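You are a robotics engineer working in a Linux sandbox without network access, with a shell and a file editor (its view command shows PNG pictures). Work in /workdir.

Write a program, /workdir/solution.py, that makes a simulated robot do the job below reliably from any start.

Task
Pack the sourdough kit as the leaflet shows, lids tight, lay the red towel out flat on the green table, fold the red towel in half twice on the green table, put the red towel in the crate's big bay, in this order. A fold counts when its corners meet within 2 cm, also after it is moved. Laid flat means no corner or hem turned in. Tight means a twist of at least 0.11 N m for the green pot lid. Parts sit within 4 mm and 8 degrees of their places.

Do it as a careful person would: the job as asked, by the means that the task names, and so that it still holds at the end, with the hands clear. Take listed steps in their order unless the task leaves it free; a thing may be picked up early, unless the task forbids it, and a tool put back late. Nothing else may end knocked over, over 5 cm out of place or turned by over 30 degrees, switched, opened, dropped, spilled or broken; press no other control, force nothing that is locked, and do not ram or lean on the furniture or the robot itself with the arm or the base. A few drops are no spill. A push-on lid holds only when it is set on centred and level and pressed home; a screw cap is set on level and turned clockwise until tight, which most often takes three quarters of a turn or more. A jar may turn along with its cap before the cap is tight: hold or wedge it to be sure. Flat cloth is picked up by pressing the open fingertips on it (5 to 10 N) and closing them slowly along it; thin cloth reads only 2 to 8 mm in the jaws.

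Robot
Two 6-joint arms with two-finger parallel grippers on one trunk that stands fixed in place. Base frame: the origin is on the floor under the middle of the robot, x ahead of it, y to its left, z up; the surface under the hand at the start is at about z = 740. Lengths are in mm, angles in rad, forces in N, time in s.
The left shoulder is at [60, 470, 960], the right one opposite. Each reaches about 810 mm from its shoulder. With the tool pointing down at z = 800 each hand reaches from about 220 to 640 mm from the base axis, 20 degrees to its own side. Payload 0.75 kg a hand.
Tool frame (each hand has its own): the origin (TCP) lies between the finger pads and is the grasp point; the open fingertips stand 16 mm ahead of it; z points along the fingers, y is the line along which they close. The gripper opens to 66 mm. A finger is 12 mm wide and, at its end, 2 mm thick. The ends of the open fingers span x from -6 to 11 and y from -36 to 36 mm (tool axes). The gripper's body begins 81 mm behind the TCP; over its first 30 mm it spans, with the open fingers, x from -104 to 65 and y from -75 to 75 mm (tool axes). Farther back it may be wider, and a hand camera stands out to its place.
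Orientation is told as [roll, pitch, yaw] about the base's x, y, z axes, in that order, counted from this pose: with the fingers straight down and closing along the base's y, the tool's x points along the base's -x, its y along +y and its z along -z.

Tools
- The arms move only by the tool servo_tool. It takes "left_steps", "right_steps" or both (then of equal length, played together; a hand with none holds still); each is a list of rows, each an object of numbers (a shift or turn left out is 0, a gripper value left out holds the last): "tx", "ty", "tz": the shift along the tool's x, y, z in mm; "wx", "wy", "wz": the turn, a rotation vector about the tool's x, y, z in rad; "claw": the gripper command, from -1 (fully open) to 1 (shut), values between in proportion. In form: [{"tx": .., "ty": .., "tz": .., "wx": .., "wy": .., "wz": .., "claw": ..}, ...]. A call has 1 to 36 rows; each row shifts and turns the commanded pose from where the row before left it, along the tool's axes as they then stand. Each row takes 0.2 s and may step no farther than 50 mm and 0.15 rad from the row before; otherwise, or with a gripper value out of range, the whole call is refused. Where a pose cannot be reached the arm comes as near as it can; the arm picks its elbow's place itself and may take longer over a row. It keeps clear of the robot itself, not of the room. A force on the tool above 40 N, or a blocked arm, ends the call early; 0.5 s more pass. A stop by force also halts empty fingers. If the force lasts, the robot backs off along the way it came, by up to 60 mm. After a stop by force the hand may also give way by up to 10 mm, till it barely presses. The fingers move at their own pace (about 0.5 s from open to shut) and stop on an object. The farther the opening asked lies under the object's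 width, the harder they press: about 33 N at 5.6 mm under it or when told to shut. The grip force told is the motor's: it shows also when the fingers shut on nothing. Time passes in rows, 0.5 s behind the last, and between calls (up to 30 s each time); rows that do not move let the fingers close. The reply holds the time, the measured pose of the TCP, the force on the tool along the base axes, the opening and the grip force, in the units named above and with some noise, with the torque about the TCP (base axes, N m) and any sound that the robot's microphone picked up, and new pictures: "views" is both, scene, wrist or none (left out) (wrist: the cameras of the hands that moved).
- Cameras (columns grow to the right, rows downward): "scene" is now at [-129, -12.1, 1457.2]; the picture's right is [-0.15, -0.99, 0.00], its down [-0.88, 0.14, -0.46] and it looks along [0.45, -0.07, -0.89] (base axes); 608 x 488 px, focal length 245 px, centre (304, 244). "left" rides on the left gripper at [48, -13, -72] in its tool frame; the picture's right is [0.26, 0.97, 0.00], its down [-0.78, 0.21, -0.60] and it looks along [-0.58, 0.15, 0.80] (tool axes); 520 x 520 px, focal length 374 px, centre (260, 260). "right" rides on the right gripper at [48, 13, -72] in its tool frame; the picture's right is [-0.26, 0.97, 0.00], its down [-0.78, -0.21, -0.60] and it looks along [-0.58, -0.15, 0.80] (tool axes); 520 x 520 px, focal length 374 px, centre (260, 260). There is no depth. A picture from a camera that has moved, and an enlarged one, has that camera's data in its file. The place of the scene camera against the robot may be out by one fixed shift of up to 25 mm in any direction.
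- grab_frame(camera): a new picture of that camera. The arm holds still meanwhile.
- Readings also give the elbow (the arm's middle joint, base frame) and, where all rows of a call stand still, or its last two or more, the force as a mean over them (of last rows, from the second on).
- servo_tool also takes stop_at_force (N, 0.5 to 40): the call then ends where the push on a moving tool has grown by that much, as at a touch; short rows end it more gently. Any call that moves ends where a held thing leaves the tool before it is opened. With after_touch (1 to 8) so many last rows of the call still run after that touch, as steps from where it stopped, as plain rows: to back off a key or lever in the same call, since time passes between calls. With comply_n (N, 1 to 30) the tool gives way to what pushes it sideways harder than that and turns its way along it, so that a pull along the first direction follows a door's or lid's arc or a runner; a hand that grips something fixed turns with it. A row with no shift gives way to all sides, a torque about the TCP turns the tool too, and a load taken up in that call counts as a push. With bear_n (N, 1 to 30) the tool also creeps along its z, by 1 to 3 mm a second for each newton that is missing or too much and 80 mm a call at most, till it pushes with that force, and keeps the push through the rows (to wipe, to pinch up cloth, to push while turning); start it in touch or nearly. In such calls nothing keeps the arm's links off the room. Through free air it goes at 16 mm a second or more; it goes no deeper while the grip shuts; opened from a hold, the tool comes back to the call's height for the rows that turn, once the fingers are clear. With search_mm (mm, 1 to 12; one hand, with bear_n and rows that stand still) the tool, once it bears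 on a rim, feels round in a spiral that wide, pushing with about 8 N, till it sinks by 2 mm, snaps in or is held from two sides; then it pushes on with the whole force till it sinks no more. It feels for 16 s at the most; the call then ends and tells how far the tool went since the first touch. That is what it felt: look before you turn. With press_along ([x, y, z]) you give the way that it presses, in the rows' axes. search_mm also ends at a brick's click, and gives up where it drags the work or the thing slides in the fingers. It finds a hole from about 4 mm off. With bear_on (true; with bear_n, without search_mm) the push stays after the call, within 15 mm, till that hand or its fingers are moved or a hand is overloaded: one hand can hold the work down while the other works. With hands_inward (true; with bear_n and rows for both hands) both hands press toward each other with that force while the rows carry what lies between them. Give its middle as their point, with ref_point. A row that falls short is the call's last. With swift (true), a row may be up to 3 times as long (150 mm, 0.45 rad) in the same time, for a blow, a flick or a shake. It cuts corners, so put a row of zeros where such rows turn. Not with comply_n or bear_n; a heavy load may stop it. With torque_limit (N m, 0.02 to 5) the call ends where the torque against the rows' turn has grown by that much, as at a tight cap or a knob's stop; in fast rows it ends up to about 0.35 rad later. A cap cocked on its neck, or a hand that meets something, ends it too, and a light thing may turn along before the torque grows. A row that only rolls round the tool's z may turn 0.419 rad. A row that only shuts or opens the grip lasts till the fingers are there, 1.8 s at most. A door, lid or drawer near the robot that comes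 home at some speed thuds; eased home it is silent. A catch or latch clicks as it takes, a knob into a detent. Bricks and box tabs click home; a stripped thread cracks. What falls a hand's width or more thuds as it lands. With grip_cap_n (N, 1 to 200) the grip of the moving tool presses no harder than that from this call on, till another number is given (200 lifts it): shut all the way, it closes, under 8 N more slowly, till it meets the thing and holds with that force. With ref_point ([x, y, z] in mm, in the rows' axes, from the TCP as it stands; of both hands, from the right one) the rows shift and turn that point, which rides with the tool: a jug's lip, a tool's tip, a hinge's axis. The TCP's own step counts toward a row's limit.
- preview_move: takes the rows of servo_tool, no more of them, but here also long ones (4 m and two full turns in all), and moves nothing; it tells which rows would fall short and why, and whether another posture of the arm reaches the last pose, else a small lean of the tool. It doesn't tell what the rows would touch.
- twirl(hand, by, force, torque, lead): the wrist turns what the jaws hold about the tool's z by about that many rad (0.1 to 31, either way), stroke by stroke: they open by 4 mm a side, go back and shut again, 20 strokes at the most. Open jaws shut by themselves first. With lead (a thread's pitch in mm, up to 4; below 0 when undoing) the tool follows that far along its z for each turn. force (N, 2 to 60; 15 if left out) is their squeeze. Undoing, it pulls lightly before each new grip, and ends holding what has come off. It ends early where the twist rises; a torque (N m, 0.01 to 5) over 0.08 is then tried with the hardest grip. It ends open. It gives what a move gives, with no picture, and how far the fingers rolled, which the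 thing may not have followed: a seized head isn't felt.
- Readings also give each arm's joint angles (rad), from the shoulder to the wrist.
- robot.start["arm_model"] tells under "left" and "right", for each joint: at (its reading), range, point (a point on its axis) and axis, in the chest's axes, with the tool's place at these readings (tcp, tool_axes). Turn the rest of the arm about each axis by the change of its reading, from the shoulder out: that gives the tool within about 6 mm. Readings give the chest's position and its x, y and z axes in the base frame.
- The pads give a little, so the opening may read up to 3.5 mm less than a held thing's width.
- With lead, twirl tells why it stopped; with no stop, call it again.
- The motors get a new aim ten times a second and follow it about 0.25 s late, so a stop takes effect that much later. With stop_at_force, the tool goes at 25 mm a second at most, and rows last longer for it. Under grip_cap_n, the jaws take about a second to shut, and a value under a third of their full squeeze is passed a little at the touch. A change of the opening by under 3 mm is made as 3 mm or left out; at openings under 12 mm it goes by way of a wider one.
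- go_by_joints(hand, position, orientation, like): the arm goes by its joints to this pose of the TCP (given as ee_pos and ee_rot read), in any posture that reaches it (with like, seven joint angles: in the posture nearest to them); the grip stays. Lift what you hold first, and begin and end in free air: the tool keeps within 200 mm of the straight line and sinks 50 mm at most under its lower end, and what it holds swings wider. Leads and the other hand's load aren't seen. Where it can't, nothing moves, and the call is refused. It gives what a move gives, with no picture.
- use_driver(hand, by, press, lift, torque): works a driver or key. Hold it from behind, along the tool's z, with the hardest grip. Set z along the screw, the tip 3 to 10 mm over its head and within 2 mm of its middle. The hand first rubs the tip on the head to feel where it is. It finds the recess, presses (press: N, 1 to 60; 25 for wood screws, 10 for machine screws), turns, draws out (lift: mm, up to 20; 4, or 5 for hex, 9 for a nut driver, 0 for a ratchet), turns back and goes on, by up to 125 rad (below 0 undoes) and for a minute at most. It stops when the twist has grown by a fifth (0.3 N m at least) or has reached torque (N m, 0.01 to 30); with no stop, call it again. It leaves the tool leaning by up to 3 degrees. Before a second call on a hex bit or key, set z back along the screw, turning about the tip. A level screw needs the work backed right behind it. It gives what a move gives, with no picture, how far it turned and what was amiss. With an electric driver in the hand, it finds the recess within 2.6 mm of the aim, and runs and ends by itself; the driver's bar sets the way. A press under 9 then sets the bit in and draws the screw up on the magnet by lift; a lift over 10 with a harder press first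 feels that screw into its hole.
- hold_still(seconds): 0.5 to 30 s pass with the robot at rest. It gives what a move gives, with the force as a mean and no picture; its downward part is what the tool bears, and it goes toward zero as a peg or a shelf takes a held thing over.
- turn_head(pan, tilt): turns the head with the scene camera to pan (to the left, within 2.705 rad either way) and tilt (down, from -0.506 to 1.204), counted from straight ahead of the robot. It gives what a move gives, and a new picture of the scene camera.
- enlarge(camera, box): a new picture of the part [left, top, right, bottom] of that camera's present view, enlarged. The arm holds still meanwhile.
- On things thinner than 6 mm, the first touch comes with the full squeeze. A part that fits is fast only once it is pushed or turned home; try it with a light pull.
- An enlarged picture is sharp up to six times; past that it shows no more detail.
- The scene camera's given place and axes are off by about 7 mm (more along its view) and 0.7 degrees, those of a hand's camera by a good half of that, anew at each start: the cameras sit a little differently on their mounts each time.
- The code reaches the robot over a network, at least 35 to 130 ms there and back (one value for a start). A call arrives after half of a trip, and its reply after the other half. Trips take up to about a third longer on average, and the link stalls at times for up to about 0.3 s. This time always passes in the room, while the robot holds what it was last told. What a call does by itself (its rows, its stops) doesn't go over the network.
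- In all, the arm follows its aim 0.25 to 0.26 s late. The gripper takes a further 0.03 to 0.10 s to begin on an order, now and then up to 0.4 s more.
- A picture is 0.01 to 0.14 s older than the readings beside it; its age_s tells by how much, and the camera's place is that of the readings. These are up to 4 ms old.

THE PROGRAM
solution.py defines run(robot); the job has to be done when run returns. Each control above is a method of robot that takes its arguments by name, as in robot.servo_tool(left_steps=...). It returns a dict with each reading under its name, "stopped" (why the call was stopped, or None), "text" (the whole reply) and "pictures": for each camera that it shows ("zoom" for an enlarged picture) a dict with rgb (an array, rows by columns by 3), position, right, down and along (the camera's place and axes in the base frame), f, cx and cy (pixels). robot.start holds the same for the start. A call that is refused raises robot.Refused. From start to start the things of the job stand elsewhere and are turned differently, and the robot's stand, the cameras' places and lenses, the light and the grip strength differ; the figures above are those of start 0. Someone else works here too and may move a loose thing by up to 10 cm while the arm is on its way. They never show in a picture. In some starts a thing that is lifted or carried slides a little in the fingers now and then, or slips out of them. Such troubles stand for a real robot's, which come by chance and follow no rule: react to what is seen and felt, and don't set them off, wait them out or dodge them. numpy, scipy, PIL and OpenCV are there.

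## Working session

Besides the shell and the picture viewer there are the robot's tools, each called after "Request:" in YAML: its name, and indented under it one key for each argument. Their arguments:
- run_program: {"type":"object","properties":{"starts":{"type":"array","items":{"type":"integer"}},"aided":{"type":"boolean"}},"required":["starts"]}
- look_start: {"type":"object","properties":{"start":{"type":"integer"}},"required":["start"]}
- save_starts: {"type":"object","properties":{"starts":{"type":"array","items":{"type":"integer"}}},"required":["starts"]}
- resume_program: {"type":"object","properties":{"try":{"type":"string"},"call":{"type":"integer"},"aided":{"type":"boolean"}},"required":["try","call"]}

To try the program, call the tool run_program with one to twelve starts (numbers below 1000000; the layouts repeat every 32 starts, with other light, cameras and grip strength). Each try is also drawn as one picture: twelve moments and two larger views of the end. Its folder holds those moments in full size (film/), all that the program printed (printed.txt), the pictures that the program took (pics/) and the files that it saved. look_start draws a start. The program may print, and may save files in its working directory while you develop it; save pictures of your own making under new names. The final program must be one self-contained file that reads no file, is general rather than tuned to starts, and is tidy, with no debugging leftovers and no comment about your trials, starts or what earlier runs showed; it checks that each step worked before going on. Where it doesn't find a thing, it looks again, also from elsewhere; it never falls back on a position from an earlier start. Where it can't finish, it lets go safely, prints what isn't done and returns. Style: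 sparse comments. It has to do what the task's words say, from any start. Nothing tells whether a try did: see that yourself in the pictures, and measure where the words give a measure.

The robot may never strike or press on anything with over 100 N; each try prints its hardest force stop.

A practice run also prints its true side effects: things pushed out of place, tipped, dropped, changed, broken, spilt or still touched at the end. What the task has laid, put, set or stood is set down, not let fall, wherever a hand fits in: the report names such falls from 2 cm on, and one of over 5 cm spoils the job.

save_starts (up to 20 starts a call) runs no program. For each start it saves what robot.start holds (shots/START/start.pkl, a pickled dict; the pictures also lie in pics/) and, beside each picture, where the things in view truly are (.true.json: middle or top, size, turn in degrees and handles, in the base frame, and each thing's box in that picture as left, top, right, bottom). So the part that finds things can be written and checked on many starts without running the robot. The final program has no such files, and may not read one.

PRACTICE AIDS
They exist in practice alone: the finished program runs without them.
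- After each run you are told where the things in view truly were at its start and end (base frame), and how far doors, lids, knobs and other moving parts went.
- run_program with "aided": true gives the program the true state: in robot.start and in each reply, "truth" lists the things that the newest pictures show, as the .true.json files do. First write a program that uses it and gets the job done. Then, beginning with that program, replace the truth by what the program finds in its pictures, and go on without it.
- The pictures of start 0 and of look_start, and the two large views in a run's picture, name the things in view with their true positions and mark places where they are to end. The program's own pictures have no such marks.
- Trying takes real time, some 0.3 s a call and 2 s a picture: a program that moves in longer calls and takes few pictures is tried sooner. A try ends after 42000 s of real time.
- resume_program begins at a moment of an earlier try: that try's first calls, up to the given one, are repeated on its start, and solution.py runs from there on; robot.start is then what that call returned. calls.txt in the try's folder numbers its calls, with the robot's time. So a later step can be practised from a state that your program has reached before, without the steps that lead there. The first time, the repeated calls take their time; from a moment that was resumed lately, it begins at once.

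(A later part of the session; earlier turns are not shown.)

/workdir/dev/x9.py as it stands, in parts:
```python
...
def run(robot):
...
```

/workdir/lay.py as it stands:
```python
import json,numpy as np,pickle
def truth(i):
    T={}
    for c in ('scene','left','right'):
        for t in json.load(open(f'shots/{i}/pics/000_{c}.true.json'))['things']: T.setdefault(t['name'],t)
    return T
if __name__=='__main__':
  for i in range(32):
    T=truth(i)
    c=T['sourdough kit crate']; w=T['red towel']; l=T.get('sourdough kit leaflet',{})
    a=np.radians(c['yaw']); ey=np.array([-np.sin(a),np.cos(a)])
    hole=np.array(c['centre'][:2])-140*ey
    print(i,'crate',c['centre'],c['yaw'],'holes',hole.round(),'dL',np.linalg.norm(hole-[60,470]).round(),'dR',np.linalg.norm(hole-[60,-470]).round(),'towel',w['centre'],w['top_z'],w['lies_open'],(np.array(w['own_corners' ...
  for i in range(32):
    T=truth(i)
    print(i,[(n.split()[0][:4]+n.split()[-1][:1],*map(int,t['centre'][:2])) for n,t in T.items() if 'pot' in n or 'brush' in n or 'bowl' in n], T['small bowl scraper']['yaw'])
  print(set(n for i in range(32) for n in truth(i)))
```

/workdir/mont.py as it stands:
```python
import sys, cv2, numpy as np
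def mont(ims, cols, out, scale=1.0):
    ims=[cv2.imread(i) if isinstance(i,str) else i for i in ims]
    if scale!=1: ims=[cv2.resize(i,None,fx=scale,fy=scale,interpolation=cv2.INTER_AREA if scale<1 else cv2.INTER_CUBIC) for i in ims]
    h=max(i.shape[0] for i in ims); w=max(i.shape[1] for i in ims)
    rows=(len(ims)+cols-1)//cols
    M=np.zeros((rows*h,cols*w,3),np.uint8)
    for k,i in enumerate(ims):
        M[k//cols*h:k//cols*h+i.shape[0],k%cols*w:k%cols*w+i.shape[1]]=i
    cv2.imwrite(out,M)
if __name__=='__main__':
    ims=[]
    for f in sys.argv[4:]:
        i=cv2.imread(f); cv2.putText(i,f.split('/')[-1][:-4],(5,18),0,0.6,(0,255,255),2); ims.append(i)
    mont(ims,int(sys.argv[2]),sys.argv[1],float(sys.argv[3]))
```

```bash
cd /workdir && ls -lt --time-style=full-iso runs | head -40; cat dev/lib.py dev/t13.py dev/x3.py; nproc
```

```text
total 732
drwxr-xr-x 4 agent agent   4096 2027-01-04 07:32:19.981500068 +0000 026_start10
drwxr-xr-x 4 agent agent   4096 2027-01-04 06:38:52.725637085 +0000 025_start10
drwxr-xr-x 4 agent agent   4096 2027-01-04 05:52:01.473757185 +0000 024_start10
drwxr-xr-x 4 agent agent   4096 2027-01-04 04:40:26.437940673 +0000 023_start1
drwxr-xr-x 4 agent agent   4096 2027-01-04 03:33:25.962112432 +0000 022_start1
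drwxr-xr-x 4 agent agent   4096 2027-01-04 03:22:15.646141069 +0000 021_start22
drwxr-xr-x 4 agent agent   4096 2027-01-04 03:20:49.118144765 +0000 021_start5
drwxr-xr-x 4 agent agent   4096 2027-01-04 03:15:55.182157323 +0000 021_start15
drwxr-xr-x 4 agent agent   4096 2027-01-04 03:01:48.018193514 +0000 021_start11
drwxr-xr-x 4 agent agent   4096 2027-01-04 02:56:05.678208140 +0000 021_start2
drwxr-xr-x 4 agent agent   4096 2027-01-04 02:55:44.470209046 +0000 021_start8
drwxr-xr-x 4 agent agent   4096 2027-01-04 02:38:32.754253122 +0000 021_start0
drwxr-xr-x 4 agent agent   4096 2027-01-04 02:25:23.874286823 +0000 021_start4
drwxr-xr-x 4 agent agent   4096 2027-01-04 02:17:38.770306693 +0000 021_start3
drwxr-xr-x 4 agent agent   4096 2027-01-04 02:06:10.498336097 +0000 021_start25
drwxr-xr-x 4 agent agent   4096 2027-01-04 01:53:37.730368256 +0000 021_start10
drwxr-xr-x 4 agent agent   4096 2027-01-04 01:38:22.430407358 +0000 021_start1
-rw-r--r-- 1 agent agent 100949 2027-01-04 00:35:33.975522915 +0000 021.py
-rw-r--r-- 1 agent agent 106609 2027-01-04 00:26:12.812990768 +0000 019.py
drwxr-xr-x 4 agent agent   4096 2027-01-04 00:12:45.518626813 +0000 020_start4
drwxr-xr-x 4 agent agent   4096 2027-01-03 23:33:00.430728706 +0000 019_start2
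drwxr-xr-x 4 agent agent   4096 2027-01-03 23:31:57.102731411 +0000 019_start8
drwxr-xr-x 4 agent agent   4096 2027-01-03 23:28:56.386739132 +0000 019_start4
drwxr-xr-x 4 agent agent   4096 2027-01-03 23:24:06.474751517 +0000 019_start10
drwxr-xr-x 4 agent agent   4096 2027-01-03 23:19:04.098764435 +0000 019_start0
drwxr-xr-x 4 agent agent   4096 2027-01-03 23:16:49.734770175 +0000 019_start5
drwxr-xr-x 4 agent agent   4096 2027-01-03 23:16:24.902771236 +0000 019_start1
drwxr-xr-x 4 agent agent   4096 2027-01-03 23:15:03.646774707 +0000 019_start22
drwxr-xr-x 4 agent agent   4096 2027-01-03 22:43:45.454854946 +0000 018_start22
drwxr-xr-x 4 agent agent   4096 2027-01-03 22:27:11.086897426 +0000 017_start22
drwxr-xr-x 4 agent agent   4096 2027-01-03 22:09:44.990942116 +0000 016_start22
drwxr-xr-x 4 agent agent   4096 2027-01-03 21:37:14.527025442 +0000 015_start0
drwxr-xr-x 4 agent agent   4096 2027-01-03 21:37:02.547025954 +0000 015_start22
drwxr-xr-x 4 agent agent   4096 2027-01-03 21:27:27.191050534 +0000 015_start25
drwxr-xr-x 4 agent agent   4096 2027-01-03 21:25:31.495055476 +0000 015_start8
drwxr-xr-x 4 agent agent   4096 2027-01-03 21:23:01.947061865 +0000 015_start11
drwxr-xr-x 4 agent agent   4096 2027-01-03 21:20:25.035068569 +0000 015_start15
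drwxr-xr-x 4 agent agent   4096 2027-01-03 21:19:50.183070058 +0000 015_start10
-rw-r--r-- 1 agent agent  87254 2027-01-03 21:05:56.837449407 +0000 015.py
import os,sys,glob,json,pickle,time
sys.path.insert(0,'/workdir')
from mont import mont
for f in sorted(glob.glob('/workdir/src/*.py'))+['/workdir/dev/dbg.py']: exec(compile(open(f).read(),f,'exec'))
np.set_printoptions(precision=2,suppress=True,linewidth=200)
def pic(f):
    j=json.load(open(f[:-4]+'.json')); j['rgb']=cv2.imread(f)[:,:,::-1].copy(); return j
def vw(f):
    j=pic(f); return View(j['rgb'],camera_pose(j),j['f'],(j['cx'],j['cy']))
def tw(g): return g*[1,1,1,1/DEG,1/DEG,1/DEG]
def reading(r,h): return pose(r[h+'_ee_pos'],Rotation.from_euler('xyz',r[h+'_ee_rot']).as_matrix()@np.diag([-1.,1,-1]))
def truthT(t):
    if 'top' in t: return standing(t['top'])
    return standing(t['centre'],t['yaw']*DEG,t['foot_top_z'][0])
DBG['offline']=True
def stream(f):
    f=open(f if f.endswith('.pkl') else f'/workdir/runs/{f}/log.pkl','rb')
    while True:
        try: yield pickle.load(f)
        except Exception: return
exec(open('/workdir/dev/lib.py').read())
import lay
class Fake:
    def __init__(s,i): s.start=pickle.load(open(f'/workdir/shots/{i}/start.pkl','rb'))
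def world(i):
    rig=Rig(Fake(i)); s=Scene(rig); T=lay.truth(i)
    s.table.T=standing(T.get('green table',{'top':[600,-70]})['top'])
    for t in [s.crate,s.rest]+s.parts:
        n=TRUE_NAMES.get(t.name,t.name)
        if n in T: t.T=truthT(T[n])
    if s.rest.T is None: s.rest.T=shifted(s.scraper.T,-6*Z)
    v=vw(f'/workdir/shots/{i}/pics/000_scene.png'); s.find_clutter(v)
    patch=np.maximum(footprint(np.array(T['red towel']['corners'])),s.towel>0)>0
    s.towel=np.float32(patch*np.minimum(15+1.5*CELL*ndimage.distance_transform_edt(patch),60)); s.leaflet=0*s.towel
    return rig,s,Packer(rig,s)
if __name__=='__main__':
  log=lambda *a:None
  for i in map(int,sys.argv[1:]):
    rig,s,p=world(i); t0=time.time(); out=[i]
    for k in range(4):
        if p.crate_is_handy(): break
        try: path=p.plan_drag(p.shortfall,12)
        except Trouble as e: out.append(str(e)); break
        b=p.shortfall(s.crate.T); s.crate.T=path[-1]@inverse(path[0])@s.crate.T; g=gap(path[0],path[-1]); out.append('drag %.0f>%.0f (%.0fmm %.0fdeg)'%(b,p.shortfall(s.crate.T),norm(g[:3]),g[5]/DEG))
    r=Relief(s,s.scraper)
    out.append([round(r.best_pose(rig.left,s.scraper.T,holding_blade(l),26,2)[0],0) for l in (43,-38)])
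    out.append([round(r.best_pose(rig.right,p.seat(s.scraper),holding_blade(l),26,2)[0],0) for l in (43,-38)])
    s.packed.append(s.scraper); s.follow_crate()
    for part in s.parts[1:]*('hops' in os.environ):
        h=''
        try:
          for k in range(4):
            arm,hold,spot=p.next_hop(part); h+=arm.side[0]+'%.0f'%(180-tilt(hold)/DEG)
            if spot is None: break
            part.T=spot
        except Trouble as e: h+='FAIL'
        out.append(h); s.packed.append(part); s.follow_crate()
    print(*[str(o).replace('np.float64','') for o in out],'%.0fs'%(time.time()-t0),flush=True)
def dump(rig, s):
    spots = {a: [np.array([x, a.sign * y, 0]) for x in (-40, 25, 90) for y in (90, 155, 220)] + [np.array([90, a.sign * 30, 0])] * 3 for a in rig.arms}
    for part in s.parts + [s.rest]:
        if part.T is None or part.foot[1] > 440: continue
        relief = Relief(s, part); opening = min(part.width + 24, OPEN); best = (np.inf, None, None)
        for arm in rig.arms:
            for lean in LEANS:
                R = downward(0, lean); hold = inverse(pose(max(part.height - 18, 9 if part.is_round else 13) * Z - R @ PAD, R))
                c, T = relief.best_pose(arm, part.T, hold, opening, 24 if part.is_round else 2)
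                best = min(best, (c + 40 * lean, arm, T), key=first)
        c, arm, T = best
        if T is None: log('cannot dump', part.name); continue
        rig.park([a for a in rig.arms if a is not arm])
        arm.grip(opening)
        try:
            Relief(s).travel({arm: shifted(T, 40 * Z)}, 0); arm.go(T, speed=90); arm.grip(0)
            P = spots[arm].pop(0) + (836 + T[2, 3] - part.foot[2]) * Z; part.T = None
            G = pose(P, downward(arm.radial(P)))
            arm.go(shifted(T, 180 * Z), shifted(G, 80 * Z), G, speed=240); arm.grip(min(arm.width + 14, OPEN)); arm.go(shifted(G, 80 * Z))
        except Trouble as e: log('dump', e)
    rig.park()
def crowding(C): return max(carry(C, CRATE_CORNERS)[:, 1].max() + 165, 0) + max(norm((carry(C, Crate.BAY) - (60, -470, 0))[:2]) - 590, 0)
def prepare(robot):
    rig = Rig(robot); s = Scene(rig)
    s.survey(); gauge(s)
    s.calibrate()
    p = Packer(rig, s)
    dump(rig, s)
    for _ in range(3):
        if crowding(s.crate.T) < 35: break
        try: p.drag_crate(crowding, 85)
        except Trouble as e: log('TROUBLE', e); p.let_go()
        rig.park(); s.find_crate(s.overview()); truth(s.crate)
    checkpoint(s, 'clear')
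    return rig, s
ROUNDS = 11
def next_slant():
    SLANTS.append(SLANTS.pop(0)); log('SLANT', SLANTS[-1]); checkpoint(SCENE, 'hem'); return SLANTS[-1]
def again(f, ends, way, length):
    snap(f.rig, 'laidA')
    f.move({a: e - 60 * way + (length + 45) * Z for a, e in ends.items()}, {a: e - (length + 15) * way + (length + 30) * Z for a, e in ends.items()}, rest=4, speed=150)
    snap(f.rig, 'hung')
    f.move(*[{a: e - b * way + z * Z for a, e in ends.items()} for b, z in ((length + 12, length + 5), (length - 35, length - 30), (15, 26), (0, 14))], speed=90)
    snap(f.rig, 'laidB')
def towel(rig, s):
    global SLANTS, OFFSETS, SCENE
    k = int(s.crate.foot[0] * 10); SCENE = s
    SLANTS = list(np.roll([0, 90, 45], k % 3)); OFFSETS = 0, 0, (-8, 6)[k % 2]
    f = Folder(rig, s); log('origin', f.origin, SLANTS, OFFSETS)
    try:
        f.flatten(); checkpoint(s, 'flat')
        f.fold_lengthwise(); checkpoint(s, 'fold1')
        f.fold_across(); checkpoint(s, 'fold2')
        f.stow(); Outline(rig.overview(carry(s.crate.T, CRATE_CORNERS), 1040), TABLE + 12); truth(s.crate)
    except Trouble as e: log('TROUBLE', e)
def run(robot):
    towel(*(restore(robot)[:2] if 'STATE' in globals() else prepare(robot)))
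2
```

```bash
cd /workdir && cat dev/70_towel_021.py | sed -n 95,400p
```

```text
def tip_grasp(tip):
    if tip.hem is None:
        return Grasp(tip.point - (GAPE / 2 + 10) * tip.out, -tip.out, 40 if tip.angle < 75 * DEG else 90)
    return corner_grasp(tip.point, tip.hem, -np.sqrt(2) * tip.out - tip.hem, 80)


def reaching(arm, point, yaw, toward, least=0):
    """The tool pose with the fingertips at the point, leaning toward that bearing by as nearly least degrees as it can."""
    options = []
    for lean in sorted(range(0, 85, 3), key=lambda lean: abs(lean - least)):
        R = spin(lean * DEG * np.cross(heading(toward), Z)) @ downward(yaw)
        T = pose(point - R @ TIP, R)
        options.append((arm.strain(T), T))
        if options[-1][0] < 0.6:
            break
    return min(options, key=first)[1]


def limb(arm, T):
    """Points of the hand and the forearm."""
    q = arm.joints(T)
    elbow = arm.shoulder + spin(q[0] * Z) @ spin(q[1] * Y) @ UPPER
    core = np.vstack([np.linspace(carry(T, -110 * Z), wrist(T), 4), np.linspace(wrist(T), elbow, 10)])
    return np.vstack([carry(T, hand_points(GAPE))] + [core + 35 * way for way in (X, Y, Z, -X, -Y, -Z)])


class Folder:
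    """Works in a lane of the table to the left of the crate; the origin is the middle of the flat towel's near hem."""

    def __init__(self, rig, scene):
        self.rig, self.scene = rig, scene
        self.origin = np.array([max(scene.table.foot[0] - 342, 268),
                                max(carry(scene.crate.T, CRATE_CORNERS)[:, 1].max() + 245, 30), TABLE])
        self.yaws = {}  # of the hands that hold the towel, the latest last

    def look(self, height=2):
        return Outline(self.rig.overview(self.origin + [[-25, -400, 0], [-25, 400, 0], [480, 0, 0]], 1040), TABLE + height)

    def place(self, arm):
        return carry(arm.tool, TIP) - self.origin

    def span(self):
        places = [self.place(arm) for arm in self.yaws]
        return norm(places[0] - places[-1])

    def abreast(self, x, span, z):
        return {arm: np.array([x, arm.sign * span / 2, z]) for arm in self.yaws}

    def move(self, *legs, speed=210.0, least=0, rest=0):
        """Takes the fingertips that hold the towel through points of the lane."""
        legs = [{arm: reaching(arm, self.origin + point, self.yaws[arm], arm.radial(self.origin + point), least)
                 for arm, point in leg.items()} for leg in legs]
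        arrived = self.rig.go(*legs, speed=speed, rest=rest, touching=len(legs[0]) > 1)
        log('  moved', arrived, [(arm.side, arm.miss(T), arm.width, int(180 - tilt(T) / DEG), self.rig.reply[arm.side + '_ft_force']) for arm, T in legs[-1].items()])  #DBG
        if not arrived:
            self.jaws(self.yaws, [0])
        if any(arm.width < 0.8 for arm in self.yaws):
            raise Trouble('the towel slipped out of the fingers')

    def jaws(self, arms, widths, shifts=None):
        """Takes the fingers through the widths, while the hands shift evenly."""
        rows = {arm.side + '_steps': [{**(arm.row(shifted(arm.command, shifts[arm] / len(widths))) if shifts else {}),
                                       'claw': float(1 - 2 * width / OPEN)} for width in widths] for arm in arms}
        if self.rig.call('servo_tool', **rows)['stopped']:
            for arm in arms:
                arm.resync()

    def pinching(self, arm, grasp, relief):
        """The cost, the yaw and the tool pose of the best way to make that pinch."""
        others = [cKDTree(limb(other, other.tool)) for other in self.yaws if other is not arm]
        options = []
        for half, off in itertools.product((-90, 90), range(-grasp.play, grasp.play + 1, 10)):
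            yaw = bearing(grasp.way) + (half + off) * DEG
            for least in (0, 15, 27):
                T = reaching(arm, grasp.point, yaw, yaw, least)
                cost = relief.cost(arm, shifted(T, 6 * Z), hand_points(GAPE), 35) / 3 + abs(off) + (180 - tilt(T) / DEG) / 2
                if cost < np.inf and all(other.query(limb(arm, T))[0].min() > 20 for other in others):
                    options.append((cost + 15 * abs(wrap(yaw - arm.radial(grasp.point))), yaw, T))
                    break
        return min(options, key=first, default=(np.inf, None, None))

    def bear(self, poses, force):
        self.rig.follow({arm: arm.path(shifted(T, 10 * Z), 90) + arm.path(arm.pressing(force, T), 70, shifted(T, 10 * Z))
                         for arm, T in poses.items()}, touching=True)

    def pinch(self, plan, from_edge=True, height=2):
        """Pinches the towel where plan(outline) says. At an edge the inner fingertip stays and the outer one gathers."""
        relief = Relief(self.scene, 'towel')
        for gape in (GAPE, GAPE + 8, OPEN):
            yaws, poses, ways = {}, {}, {}
            for arm, grasp in plan(self.look(height)).items():
                point = grasp.point * (1, 1, 0) + (TABLE + 2) * Z + from_edge * (gape - GAPE) * 0.7 * grasp.way
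                cost, yaws[arm], poses[arm] = self.pinching(arm, grasp._replace(point=point), relief)
                if cost == np.inf:
                    raise Trouble('the towel cannot be reached')
                ways[arm] = poses[arm][:3, 1] * np.sign(poses[arm][:3, 1] @ grasp.way)
            if any(abs(arm.width - gape) > 2 for arm in poses):
                self.jaws(poses, [gape])
            Relief(self.scene, 'towel').travel({arm: shifted(T, 40 * Z) for arm, T in poses.items()}, 0)
            self.bear(poses, 9)
            self.jaws(poses, np.linspace(gape, 0, 7)[1:], {arm: from_edge * gape / 2 * way for arm, way in ways.items()})
            self.rig.go({arm: shifted(T, from_edge * gape / 2 * ways[arm] + 12 * Z) for arm, T in poses.items()}, speed=50)
            if any(arm.width > 4 for arm in poses):
                self.jaws(poses, [0])
            for arm, T in poses.items(): log('pinch', arm.side, carry(T, TIP), 'yaw %.0f lean %.0f' % (wrap(yaws[arm]) / DEG, 180 - tilt(T) / DEG), arm.miss(T), arm.width, gape)  #DBG
            self.yaws.update(yaws)
            if all(arm.width > 0.8 for arm in poses):
                return ways
            self.smooth_out(ways, from_edge)
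        raise Trouble('the fingers miss the towel')

    def smooth_out(self, ways, from_edge=True):
        """Opens the fingers while they bear on the table, which spreads the pleat out again."""
        self.bear({arm: shifted(arm.tool, (2 - self.place(arm)[2]) * Z) for arm in ways}, 6)
        self.jaws(ways, np.linspace(12, GAPE, 6), {arm: -from_edge * (GAPE / 2 + 6) * way for arm, way in ways.items()})
        self.withdraw(ways, 20 * Z, 50 * Z)

    def let_go(self, arms):
        """Lowers these hands to the table, unless they are empty, and opens them there."""
        high = {arm: self.place(arm) * (1, 1, 0) + 15 * Z for arm in arms if arm in self.yaws and self.place(arm)[2] > 30}
        if high:
            self.move(high)
        self.jaws(arms, [GAPE])
        self.withdraw(arms, 60 * Z)

    def withdraw(self, arms, *steps):
        for arm in arms:
            self.yaws.pop(arm, None)
        self.rig.go(*[{arm: shifted(arm.tool, step) for arm in arms} for step in steps], speed=130)
        self.rig.park(arms)

    def stretch(self, x, z, span):
        """Moves the hands apart till the towel holds them back."""
        while span < 520:
            self.move(self.abreast(x, span, z))
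            if self.span() < span - 8:
                break
            span += 16
        log('span', span, self.span())  #DBG
        return self.span() + 2

    def trail(self):
        """Lets the towel hang and lays it down with its lowest part toward the robot."""
        alone = len(self.yaws) == 1
        span, height = (140, 540) if alone else (self.span(), 420)
        self.move({arm: self.place(arm) * (1, 1, 0) + (max(self.place(a)[2] for a in self.yaws) + 60) * Z for arm in self.yaws}, least=20)
        self.yaws = {arm: -arm.sign * 50 * DEG for arm in self.yaws}
        if not alone:
            span = self.stretch(180, height, max(span, 200))
        length = np.interp(span, (140, 240, 350, 430, 490), (470, 380, 305, 255, 225))
        legs = [self.abreast(x, span, max(length + z, 15)) for x, z in ((120, 70), (-25, 40), (-15, 10), (135, -70), (315, -290))]
        if alone:
            for leg, aside in zip(legs, (70, 0, 0, 40, 130)):
                for arm, point in leg.items():
                    point[1] = arm.sign * aside - self.origin[1]
        self.move(*legs[:2], rest=3)
        self.move(*legs[2:], speed=160, least=24)

    def first_grip(self, outline):
        if outline.area > 0.6:
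            return {arm: tip_grasp(tip) for arm, tip in zip(self.rig.arms, outline.near_corners())}
        relief = Relief(self.scene, 'towel')
        tips = sorted(outline.tips, key=lambda tip: tip.angle)[:3] + [outline.extreme(way) for way in (Y, -Y)]
        _, arm, tip = min(((self.pinching(arm, tip_grasp(tip), relief)[0] / 3 + tip.angle / DEG + 30 * (tip.hem is None)
                            + 100 * (tip.point[0] < 265), arm, tip) for arm in self.rig.arms for tip in tips), key=first)
        return {arm: tip_grasp(tip)}

    def regrip(self, outline):
        """A hand takes the trailing corner on its side: the free hand, or else the one with the older grip.

        Where the towel hangs by a diagonal, that hand holds on toward which the corner's long hem runs."""
        arm, keeper = sorted(self.rig.arms, key=lambda arm: arm is list(self.yaws)[-1])
        if self.span() > LONG:
            hems = {arm: outline.trailing(arm).hem for arm in (arm, keeper)}
            arm = next((arm for arm, hem in hems.items() if hem is not None and hem[1] * arm.sign < 0), arm)
        if arm in self.yaws:
            self.let_go([arm])
        self.pinch(lambda outline: {arm: tip_grasp(outline.trailing(arm))})

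    def lay_out(self, slant):
        """Lifts the towel by its near hem and draws it over the table toward the robot."""
        def plan(outline):
            a, b = (tip.point for tip in outline.near_corners())
            return {arm: corner_grasp(corner, arm.sign * unit(b - a), np.cross(unit(a - b), Z), slant, 0)
                    for arm, corner in zip(self.rig.arms, (a, b))}

        ways = self.pinch(plan)
        turn = np.pi / 2 - bearing(self.place(self.rig.left) - self.place(self.rig.right))
        self.yaws = {arm: yaw + turn for arm, yaw in self.yaws.items()}
        inset = 5 + 5 * np.cos(slant * DEG) + GAPE * np.sin(slant * DEG)
        span, length = self.span(), SHORT - inset
        self.move({arm: self.place(arm) + (30, 0, 80) for arm in self.yaws}, self.abreast(220, span, length + 40))
        span = self.stretch(220, length + 40, span + 12)
        self.move(self.abreast(SHORT + 25, span, length + 25), rest=3)
        self.move(*[self.abreast(x, span, z) for x, z in ((SHORT + 20, length), (SHORT - 90, length - 75), (inset + 25, 40), (inset, 14))], speed=160)
        self.smooth_out({arm: spin(turn * Z) @ way for arm, way in ways.items()})

    def recover(self):
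        """Takes away the hands that hold nothing."""
        self.yaws = {arm: yaw for arm, yaw in self.yaws.items() if arm.width > 0.8}
        empty = [arm for arm in self.rig.arms if arm not in self.yaws]
        if empty:
            self.let_go(empty)

    def flatten(self):
        for _ in range(ROUNDS):
            try:
                if not self.yaws:
                    self.pinch(self.first_grip)
                self.trail()
                outline = self.look()
                if len(self.yaws) < 2 or not outline.shows_long_hem():
                    self.regrip(outline)
                    continue
                self.let_go(self.rig.arms)
                self.lay_out(next_slant())
                if self.look().is_flat():
                    return
            except Trouble as trouble:
                log('TROUBLE', trouble)  #DBG
                self.recover()
        raise Trouble('the towel does not lie flat')

    def lay(self, ends, way, length, floor=0):
        """Lays down what hangs that long from the hands, which go that way to the ends."""
        legs = [{arm: end - back * way + (floor + z) * Z for arm, end in ends.items()}
                for back, z in ((length + 50, length + 45), (length + 45, length + 8), (length - 60, length - 60), (22, 26), (0, 14))]
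        self.move(legs[0], rest=3, speed=150)
        self.move(*legs[1:], speed=140)

    def slip_off(self, way):
        """Opens the fingers a little and goes on that way, so that the pleat falls forward."""
        arms = list(self.yaws)
        self.jaws(arms, (14, 24))
        self.withdraw(arms, 14 * way + 6 * Z, 30 * way + 45 * Z)

    def fold_lengthwise(self):
        """Lifts the towel by its middle line, so that both halves hang, and lays them down together."""
        def plan(outline):
            c = outline.corners()
            ends, way = (c[2:].mean(0), c[:2].mean(0)), unit(c[1] + c[2] - c[0] - c[3])
            return {arm: Grasp(end + 18 * unit(c.mean(0) - end) + OFFSETS[0] * way, way, 0) for arm, end in zip(self.rig.arms, ends)}

        self.pinch(plan, False)
        self.yaws = {arm: -arm.sign * np.pi / 2 for arm in self.yaws}
        span, length = self.span() + 4, (SHORT - GAPE) / 2
        self.move({arm: self.place(arm) + 100 * Z for arm in self.yaws}, self.abreast(SHORT / 2, span, length + 45), speed=150)
        span = self.stretch(SHORT / 2, length + 45, span + 10)
        self.lay(self.abreast(50, span, 0), -X, length)
        again(self, self.abreast(50, span, 0), -X, length)  #DBG
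        self.slip_off(-X)

    def fold_across(self):
        arm, length = self.rig.left, (LONG - GAPE) / 2

        def plan(outline):
            c = outline.corners()
            way = unit(c[2] + c[3] - c[0] - c[1])
            return {arm: Grasp(c.mean(0) + OFFSETS[1] * way, way, 0)}

        way = -self.pinch(plan, False, 5)[arm]
        spot = self.place(arm) * (1, 1, 0)
        self.move({arm: spot + (length + 60) * Z}, speed=150)
        end = {arm: spot + (spot[1] + self.origin[1] + 10) * way}
        self.lay(end, way, length + 10)
        again(self, end, way, length + 10)  #DBG
        self.slip_off(way)

    def stow(self):
        """Lifts the folded towel by its last fold and lays it into the bay."""
        arm, crate, length = self.rig.right, self.scene.crate, LONG / 2 - GAPE - 5

        def plan(outline):
            c = outline.corners()
            way = unit(c[2] + c[3] - c[0] - c[1])
            return {arm: Grasp(c[:2].mean(0) + (GAPE / 2 + OFFSETS[2]) * way, way, 0)}

        behind = self.pinch(plan, height=8)[arm]
        turn, relief, options = self.yaws[arm] - bearing(-behind), Relief(self.scene, 'towel'), []
        for way in np.array([X, -X, Y, -Y]) @ crate.T[:3, :3].T:
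            end = carry(crate.T, Crate.BAY) + (length - LONG / 4) * way
            T = reaching(arm, end + 14 * Z, bearing(way) + turn, arm.radial(end))
            start = reaching(arm, end + (length + 45) * (Z - way), bearing(way) + turn, arm.radial(end - (length + 45) * way))
            options.append((relief.cost(arm, T, hand_points(24)) + 40 * arm.strain(start) ** 3 + 180 - tilt(T) / DEG
                            + 50 * max(way @ crate.T[:3, 1], 0), way, end))
        cost, way, end = min(options, key=first)
        log('stow', cost, way, end)  #DBG
        self.move({arm: self.place(arm) + (length + 110) * Z}, speed=150)
        snap(self.rig, 'carry')  #DBG
        self.yaws[arm] = bearing(way) + turn
        end = end - self.origin
        self.move({arm: end + (length + 110) * Z - (length + 10) * way}, rest=3, speed=150)
        self.move(*[{arm: end - back * way + z * Z} for back, z in ((length + 10, length + 20), (length - 75, length - 50), (18, 34), (0, 20))], speed=120)
        snap(self.rig, 'bay', ['right'])  #DBG
        self.slip_off(way)
```

```bash
cd /workdir && ls runs/024_start10/*.jpg; cat runs/024_start10/out.txt | cut -c1-260 | head -60; python3 strip.py 4 450 runs/024_start10/s*.jpg; cat strip.py
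```

```text
runs/024_start10/s0003_look.jpg
runs/024_start10/s0021_hung.jpg
runs/024_start10/s0023_laid.jpg
runs/024_start10/s0028_look.jpg
runs/024_start10/s0056_hung.jpg
runs/024_start10/s0058_laid.jpg
runs/024_start10/s0063_look.jpg
runs/024_start10/s0079_hung.jpg
runs/024_start10/s0081_laid.jpg
runs/024_start10/s0086_look.jpg
0 0s RESUME 021_start10:172 312.6
3 314s   look area 1.028 flaw 6.7 [396.3 358.6 392.3 353.3] [[268, -134], [626, -133], [622, 258], [268, 262]] [([619, 256], 97), ([270, 263], 85), ([265, -135], 86), ([622, -129], 101)]
3 314s   CLOTH  [[264, -130, 741], [616, -122, 746], [618, 262, 741], [266, 267, 746]] 1.0 757.0 {}
7 322s bear left [-2.2  0.9 -1. ] strain 0.00 side tilt 0.0
7 322s bear right [ 0.3 -3.9 -0.9] strain 0.00 side tilt 0.0
8 325s   ! servo_tool {'stopped': 'stopped in row 5 (left hand): the held thing left the tool; the commanded pose is now the measured one'}
10 328s pinch left [445.5 242.6 742. ] yaw 0 lean 0 [ 1.9 -1.8 18. ] 2.0 50.0
10 328s pinch right [ 447.3 -115.8  742. ] yaw 0 lean 0 [ 4.2  1.6 23.2] 0.0 50.0
11 330s   swept True [('left', array([-2.4, -0.9,  0.7]), 2.0, 0, [-0.3, -0.6, -4.1]), ('right', array([-3.6, -1.7,  1.6]), 0.0, 0, [0.0, -0.8, -5.1])]
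12 333s   swept True [('left', array([-0.7, -0.2, -0.5]), 2.0, 0, [6.0, -3.8, 1.0]), ('right', array([-2.2, -2.9,  5.6]), 0.0, 24, [-11.6, -10.4, -3.3])]
13 334s   swept True [('left', array([-0.5,  0.5, -0.8]), 2.0, 0, [5.5, -3.9, -1.1]), ('right', array([-2.8,  1.7,  6.2]), 0.0, 24, [-3.0, -3.4, -1.3])]
14 335s   swept True [('left', array([-0.7,  0.1, -1.2]), 2.0, 0, [5.2, -3.9, -1.1]), ('right', array([-1.5,  2.4,  5.7]), 0.0, 24, [6.2, 4.8, 3.4])]
15 335s   swept True [('left', array([-1.6,  0.2, -0.3]), 2.0, 0, [5.2, -3.8, 0.2]), ('right', array([-3.4,  0.6, -7. ]), 0.0, 24, [10.3, 9.6, 2.9])]
16 336s   swept True [('left', array([-1.3, -0. , -0.3]), 2.0, 0, [6.2, -3.5, -0.3]), ('right', array([-2. ,  1.3,  3.2]), 0.0, 24, [6.8, 7.8, -0.3])]
17 337s   swept True [('left', array([-1.2, -0.2, -1.2]), 2.0, 0, [5.0, -3.5, -0.5]), ('right', array([-1.7,  2.1,  2.6]), 0.0, 24, [6.3, 5.9, 1.8])]
18 338s   swept True [('left', array([-1.7, -0.5, -0.6]), 2.0, 0, [4.4, -4.6, 0.0]), ('right', array([-1.9,  1.3, -3.6]), 0.0, 24, [5.3, 5.6, -0.6])]
19 339s   swept True [('left', array([-0.9,  0.4, -0.9]), 2.0, 0, [6.0, -4.0, -0.8]), ('right', array([-3. , -0.1,  5.8]), 0.0, 21, [-11.3, -10.0, -3.0])]
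19 339s span 420.30868154824265 419.9174887250715
20 341s   swept True [('left', array([0.1, 0.3, 0.3]), 2.0, 0, [-6.2, 1.5, -0.9]), ('right', array([-2.5, -0.3,  7. ]), 0.0, 38, [-11.9, -9.6, -0.8])]
21 341s   CLOTH hung [[273, 58, 741], [585, 109, 745], [433, 404, 755], [422, 396, 752]] 0.49 919.0 {}
22 344s   swept True [('left', array([ 4.9, -1. , -1. ]), 2.0, 0, [1.8, 0.1, 4.0]), ('right', array([1.8, 3.1, 3.2]), 0.0, 0, [9.6, 8.4, -4.1])]
23 344s   CLOTH laid [[272, 55, 741], [586, 110, 745], [359, 417, 741], [365, 374, 746]] 0.57 787.0 {}
26 353s CHECKPOINT fold1
28 353s   look area 0.571 flaw 50.7 [197.2 286.6 459.9 273.4] [[338, 15], [618, 77], [362, 459], [273, 201]] [([360, 410], 95), ([264, 281], 97), ([273, 49], 86), ([451, 12], 138), ([587, 100], 99)]
28 353s   CLOTH  [[272, 55, 741], [586, 110, 745], [360, 418, 741], [367, 375, 746]] 0.57 787.0 {}
33 366s bear left [-2.  -0.7  0.1] strain 0.00 side tilt 0.0
33 366s bear right [-0.   0.7  0.7] strain 0.00 side tilt 0.0
35 370s pinch left [479.6 259.7 742. ] yaw 0 lean 0 [-1.9 -1.9 10.5] 2.0 50.0
35 370s pinch right [316.4 117.5 742. ] yaw 0 lean 0 [-1.5  1.9 12.2] 2.5 50.0
36 373s   swept True [('left', array([-3.3,  1.2, -0.2]), 2.0, 15, [0.7, -0.5, -3.5]), ('right', array([-2.9, -5.3, -0.1]), 2.5, 31, [-0.4, 0.1, -3.3])]
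37 375s   swept True [('left', array([-2.1,  3. ,  0.3]), 2.0, 20, [7.8, -2.5, 0.2]), ('right', array([-1.6, -7.2,  1. ]), 2.2, 28, [-10.2, -9.6, -3.1])]
38 376s   swept True [('left', array([-1.3,  0. ,  0.2]), 2.0, 20, [5.3, -2.8, 1.0]), ('right', array([-2.5, -2.7, -0.8]), 2.2, 28, [6.7, 7.4, 2.5])]
39 377s   swept True [('left', array([-0.2,  0.9, -2.2]), 2.0, 20, [5.1, -3.0, 0.6]), ('right', array([ -1.7,  -3.4, -10.8]), 2.2, 28, [11.6, 10.9, 2.0])]
40 378s   swept True [('left', array([ 0.6,  0.6, -2.8]), 2.0, 20, [7.2, -4.0, -0.2]), ('right', array([-3.7, -4.7, -1.2]), 2.2, 27, [-8.9, -8.1, -3.7])]
41 378s   swept True [('left', array([-0.8,  0.2,  3.8]), 2.0, 20, [7.2, -3.1, 0.6]), ('right', array([-2.5, -2.9, -5.3]), 2.2, 27, [7.9, 8.7, 2.6])]
42 379s   swept True [('left', array([-0.1,  0.9,  1.9]), 2.0, 20, [1.9, -1.4, 1.4]), ('right', array([-2.8, -2.6,  2.6]), 2.2, 27, [11.8, 10.5, 1.4])]
43 380s   swept True [('left', array([0.1, 0.6, 0.5]), 2.0, 20, [3.1, -1.8, 0.4]), ('right', array([-2.3, -3.3, -8.4]), 2.2, 27, [10.9, 10.8, 1.0])]
44 381s   swept True [('left', array([ 1. ,  0.2, -0.1]), 2.0, 20, [5.2, -1.1, 0.9]), ('right', array([-2.8, -2.4,  3.1]), 2.2, 27, [10.9, 9.9, 1.7])]
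45 381s   swept True [('left', array([ 0.1,  0.8, -3. ]), 2.0, 20, [6.2, -2.4, 1.7]), ('right', array([-2.4, -2.2, -2. ]), 2.2, 27, [4.3, 4.7, 1.1])]
46 382s   swept True [('left', array([-0.4,  0.7, -2.7]), 2.0, 20, [5.8, -3.2, -1.1]), ('right', array([-3.1, -3.1, -2.3]), 2.2, 27, [11.2, 10.3, 1.7])]
47 383s   swept True [('left', array([-0.3,  1.5,  2.5]), 2.0, 20, [7.5, -2.8, 0.4]), ('right', array([-2.1, -2.8, -7.7]), 2.2, 27, [8.2, 8.7, 1.1])]
48 384s   swept True [('left', array([-0.7,  0.7,  0.8]), 2.0, 20, [0.9, -1.7, 1.2]), ('right', array([-2. , -2.4,  2.9]), 2.2, 27, [10.6, 9.9, 0.7])]
49 384s   swept True [('left', array([0.2, 0.2, 1.1]), 2.0, 20, [1.8, -1.5, 0.4]), ('right', array([-2.5, -2.5, -4. ]), 2.2, 27, [7.0, 6.9, 1.5])]
50 385s   swept True [('left', array([ 0.5, -0. , -0.1]), 2.0, 20, [3.9, -2.2, 2.0]), ('right', array([-3.1, -1.2, -4.6]), 2.2, 27, [9.5, 9.1, 1.4])]
51 386s   swept True [('left', array([ 0.2, -0.7, -1.2]), 2.0, 20, [4.1, -1.9, 1.3]), ('right', array([-3.7, -0.8,  4.8]), 2.2, 27, [10.0, 9.5, 1.0])]
52 387s   swept True [('left', array([-0.7, -1.7, -2.6]), 2.0, 20, [7.3, -3.1, -0.7]), ('right', array([-4.2,  0.8, -0.8]), 2.2, 27, [5.3, 6.7, 2.8])]
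53 388s   swept True [('left', array([-1.1, -2.1,  1.3]), 2.0, 20, [7.2, -4.9, -0.2]), ('right', array([-5.3,  2.1, -7. ]), 2.2, 27, [8.5, 9.7, 0.8])]
54 388s   swept True [('left', array([-1.4, -4.5,  0.9]), 2.0, 20, [2.1, -4.6, 1.4]), ('right', array([-6.4,  3.5,  6.3]), 2.2, 27, [8.6, 10.9, 0.5])]
54 388s span 358.4407099400803 350.5963384604437
55 390s   swept True [('left', array([-4.9, -4.2,  1.2]), 2.0, 20, [-8.7, -0.5, -1.4]), ('right', array([-7.9,  0.6,  2.9]), 2.2, 29, [-10.7, -6.4, -2.0])]
56 390s   CLOTH hung [[529, -93, 898], [529, 226, 785], [536, 343, 759], [453, 129, 741]] 0.19 956.0 {}
57 394s   swept True [('left', array([ 1.8, -1.8, -1.6]), 2.0, 20, [1.9, -1.9, 3.3]), ('right', array([0.2, 2.3, 1. ]), 2.2, 27, [2.4, 3.0, 2.3])]
58 394s   CLOTH laid [[369, -95, 741], [474, 231, 767], [500, 358, 741], [449, 130, 741]] 0.44 772.0 {}
61 403s CHECKPOINT fold2
63 403s   look area 0.477 flaw 25.0 [403.8 178.5 358.1 195.1] [[300, -70], [459, 9], [510, 364], [317, 333]] [([498, 355], 89), ([326, 331], 113), ([314, -49], 123), ([362, -76], 86), ([470, 15], 135), ([497, 229], 138)]
63 403s   CLOTH  [[364, -72, 741], [477, 237, 767], [501, 365, 741], [448, 134, 741]] 0.48 768.0 {}
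68 414s bear left [-0.9 -0.5  1.1] strain 0.37 side tilt 0.0
68 414s bear right [-0.4 -1.2  1.3] strain 0.52 side tilt 0.0
70 417s pinch left [327.4 318.3 742. ] yaw 0 lean 0 [24.6 -2.9 12.4] 3.0 50.0
70 417s pinch right [312.4 -57.3 742. ] yaw 0 lean 0 [22.8 -3.8 10.7] 0.0 50.0
import sys,cv2,numpy as np,os
# strip.py cols width files...
cols,w=int(sys.argv[1]),int(sys.argv[2]); h=int(w*.78); T=[]
for f in sys.argv[3:]:
    I=cv2.imread(f); k=min(w/I.shape[1],h/I.shape[0]); I=cv2.resize(I,None,fx=k,fy=k,interpolation=cv2.INTER_AREA)[:h,:w]
    I=cv2.copyMakeBorder(I,0,h-I.shape[0],0,w-I.shape[1],0); cv2.putText(I,f.split('start')[-1][:-4].replace('/s0',' '),(2,12),0,.42,(255,255,255),1); T.append(I)
T+=[0*T[0]]*(-len(T)%cols)
cv2.imwrite('/workdir/v/a.png',np.vstack([np.hstack(T[i:i+cols]) for i in range(0,len(T),cols)]))
```

View /workdir/v/a.png

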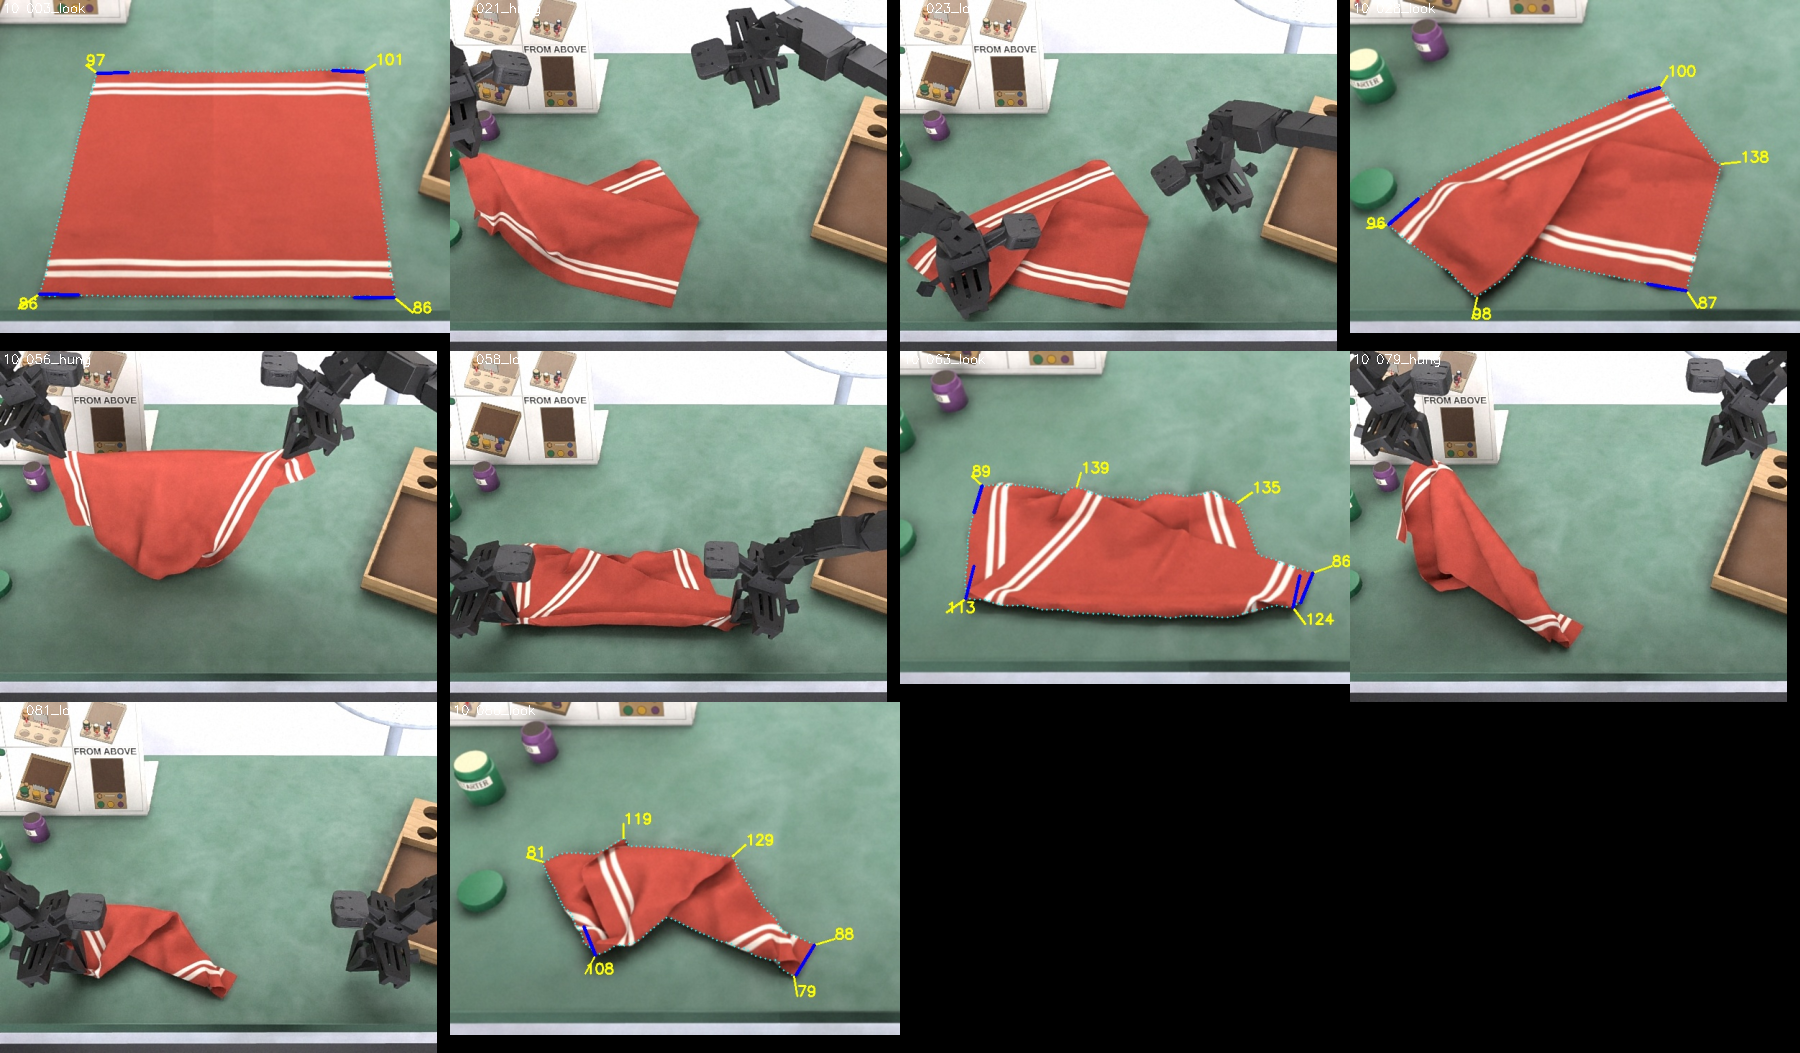

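```bash
cd /workdir && for s in 1 10 3 5; do grep -n "CLOTH\|CHECK\|pinch" runs/021_start$s/out.txt | sed -n '/CHECKPOINT flat/,$p' | cut -c1-200 | head -16; echo; done; python3 - <<'E'
import glob,subprocess
fs=[]
for s in (1,10,3,5):
    ck=int(glob.glob(f'runs/021_start{s}/ck_*flat.pkl')[0].split('ck_')[1][:4])
    a=[f for f in sorted(glob.glob(f'runs/021_start{s}/s*.jpg')) if int(f.split('/s')[-1][:4])>ck][:5]
    fs+=a
subprocess.run(['python3','strip.py','5','400']+fs)
E
```

```text
81:162 304s CHECKPOINT flat
83:164 304s   CLOTH  [[616, -132, 741], [264, -133, 747], [256, 259, 741], [605, 258, 751]] 0.99 751.0 {}
85:169 315s pinch left [438.7 248.1 742. ] yaw -90 lean 0 [ 1.7 -2.5 18.1] 2.0 50.0
86:169 315s pinch right [ 444.7 -108.7  742. ] yaw 90 lean 0 [ 2.8  0.2 19.8] 2.0 50.0
93:175 326s   CLOTH laidA [[481, -131, 742], [479, -126, 741], [477, 266, 741], [478, 260, 753]] 0.49 757.0 {}
95:177 331s   CLOTH hung [[490, -130, 750], [480, -126, 749], [481, 266, 748], [496, 259, 756]] 0.06 926.0 {}
97:179 336s   CLOTH laidB [[482, -130, 742], [478, -126, 741], [478, 266, 741], [479, 259, 753]] 0.49 757.0 {}
98:182 344s CHECKPOINT fold1
100:184 344s   CLOTH  [[481, -132, 742], [477, -128, 741], [478, 265, 741], [478, 258, 753]] 0.51 754.0 {}
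101:190 361s pinch left [401.   72.3 742. ] yaw -0 lean 0 [ 0.7  1.9 10.3] 2.0 50.0
105:194 370s   CLOTH laidA [[478, 136, 741], [439, 161, 741], [437, 174, 741], [433, 161, 756]] 0.26 781.0 {}
107:196 375s   CLOTH hung [[460, 155, 757], [405, 143, 741], [424, 178, 741], [414, 198, 757]] 0.09 959.0 {}
109:198 381s   CLOTH laidB [[474, 127, 741], [388, 106, 742], [427, 168, 741], [441, 156, 758]] 0.26 776.0 {}
110:201 389s CHECKPOINT fold2
112:203 389s   CLOTH  [[474, 127, 741], [388, 106, 742], [426, 170, 741], [441, 157, 756]] 0.27 773.0 {}
113:209 401s pinch right [411.7 -13.2 742. ] yaw 14 lean 0 [-5.  23.8 10.2] 2.3 50.0

85:172 312s CHECKPOINT flat
87:174 312s   CLOTH  [[264, -130, 741], [616, -122, 746], [618, 262, 741], [266, 267, 746]] 1.0 757.0 {}
88:178 327s pinch left [445.5 242.6 742. ] yaw -90 lean 0 [-0.9 -0.3 11.6] 2.2 50.0
89:178 327s pinch right [ 447.3 -115.8  742. ] yaw 90 lean 0 [-1.3 -0.2  8.9] 2.2 50.0
95:183 337s   CLOTH laidA [[468, -130, 741], [472, -122, 749], [473, 262, 742], [467, 269, 741]] 0.47 770.0 {}
97:185 342s   CLOTH hung [[479, -130, 757], [493, -122, 763], [498, 261, 760], [482, 265, 755]] 0.07 935.0 {}
99:187 347s   CLOTH laidB [[469, -130, 741], [473, -122, 748], [473, 263, 742], [467, 269, 742]] 0.47 771.0 {}
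100:190 360s CHECKPOINT fold1
102:192 360s   CLOTH  [[469, -131, 741], [473, -122, 748], [473, 263, 742], [466, 268, 742]] 0.5 759.0 {}
103:197 376s pinch left [393.2  62.8 742. ] yaw 0 lean 0 [-2.6  1.7  6.7] 3.2 50.0
107:201 386s   CLOTH laidA [[467, 156, 741], [462, 127, 745], [492, 150, 741], [462, 172, 741]] 0.24 795.0 {}
109:203 391s   CLOTH hung [[454, 162, 764], [451, 153, 773], [447, 206, 775], [442, 174, 760]] 0.08 967.0 {}
111:205 397s   CLOTH laidB [[455, 174, 743], [454, 164, 741], [479, 160, 757], [445, 180, 742]] 0.24 796.0 {}
112:208 414s CHECKPOINT fold2
114:210 414s   CLOTH  [[455, 174, 743], [454, 164, 741], [482, 162, 751], [445, 180, 742]] 0.27 775.0 {}
115:215 426s pinch right [385.4  -7.3 742. ] yaw -2 lean 0 [-0.6 24.4  9.2] 3.2 50.0

77:174 348s CHECKPOINT flat
79:176 348s   CLOTH  [[263, 248, 741], [606, 229, 750], [608, -148, 741], [256, -148, 741]] 0.98 750.0 {}
80:180 364s pinch left [447.8 207.8 742. ] yaw -91 lean 0 [-0.8  0.6 10.4] 2.5 50.0
81:180 364s pinch right [ 439.5 -150.   742. ] yaw 89 lean 0 [-2.  -0.4  6.3] 2.5 50.0
88:186 375s   CLOTH laidA [[466, 248, 741], [461, 232, 752], [470, -143, 741], [463, -151, 741]] 0.46 773.0 {}
90:188 379s   CLOTH hung [[489, 240, 758], [498, 222, 772], [481, -150, 764], [480, -148, 762]] 0.06 938.0 {}
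92:190 385s   CLOTH laidB [[467, 246, 741], [462, 231, 752], [473, -145, 742], [464, -152, 741]] 0.48 772.0 {}
93:193 392s CHECKPOINT fold1
95:195 392s   CLOTH  [[467, 246, 741], [462, 231, 752], [473, -145, 742], [464, -152, 741]] 0.51 756.0 {}
96:200 404s pinch left [391.4  29.5 742. ] yaw -0 lean 0 [-2.1  0.1 10.8] 3.2 50.0
100:204 414s   CLOTH laidA [[447, 199, 741], [425, 179, 756], [464, 172, 741], [444, 190, 741]] 0.25 774.0 {}
102:206 419s   CLOTH hung [[452, 216, 761], [426, 224, 781], [470, 180, 770], [453, 186, 760]] 0.07 965.0 {}
104:208 425s   CLOTH laidB [[450, 195, 741], [420, 180, 755], [469, 167, 741], [446, 189, 741]] 0.25 773.0 {}
105:211 443s CHECKPOINT fold2
107:213 443s   CLOTH  [[450, 196, 741], [420, 181, 755], [469, 167, 741], [446, 189, 741]] 0.27 767.0 {}
109:218 454s pinch right [393.1 -13.3 742. ] yaw 5 lean 0 [-2.4 20.5  9.8] 3.2 50.0

151:291 564s CHECKPOINT flat
153:293 564s   CLOTH  [[625, -177, 741], [280, -171, 748], [276, 219, 741], [621, 208, 759]] 0.99 759.0 {}
154:297 580s pinch left [441.9 202.6 742. ] yaw -91 lean 0 [-2.   1.2  9.3] 2.3 50.0
155:297 580s pinch right [ 443.  -154.5  742. ] yaw 89 lean 0 [-2.1 -2.4  9.6] 2.3 50.0
161:302 590s   CLOTH laidA [[492, -168, 741], [467, -174, 741], [479, 222, 741], [481, 217, 760]] 0.48 770.0 {}
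163:304 594s   CLOTH hung [[512, -172, 767], [483, -173, 778], [495, 217, 758], [522, 205, 768]] 0.08 935.0 {}
165:306 600s   CLOTH laidB [[491, -171, 741], [468, -175, 741], [481, 221, 741], [482, 216, 760]] 0.48 767.0 {}
166:309 607s CHECKPOINT fold1
168:311 607s   CLOTH  [[492, -170, 741], [469, -175, 741], [481, 221, 741], [482, 216, 760]] 0.51 764.0 {}
169:316 623s pinch left [392.6  29.2 742. ] yaw 0 lean 0 [-0.2 -1.6 10.1] 2.6 50.0
173:320 632s   CLOTH laidA [[479, 89, 741], [456, 127, 745], [471, 156, 741], [467, 168, 756]] 0.25 772.0 {}
175:322 637s   CLOTH hung [[462, 124, 770], [435, 152, 765], [452, 160, 762], [457, 186, 766]] 0.09 966.0 {}
177:324 643s   CLOTH laidB [[476, 61, 741], [455, 131, 746], [479, 151, 741], [477, 165, 753]] 0.25 772.0 {}
178:327 651s CHECKPOINT fold2
180:329 651s   CLOTH  [[476, 61, 741], [455, 131, 746], [479, 151, 741], [477, 165, 754]] 0.26 766.0 {}
182:335 662s pinch right [396.6   0.5 742. ] yaw 3 lean 0 [-0.  18.8 12.4] 8.2 50.0
```

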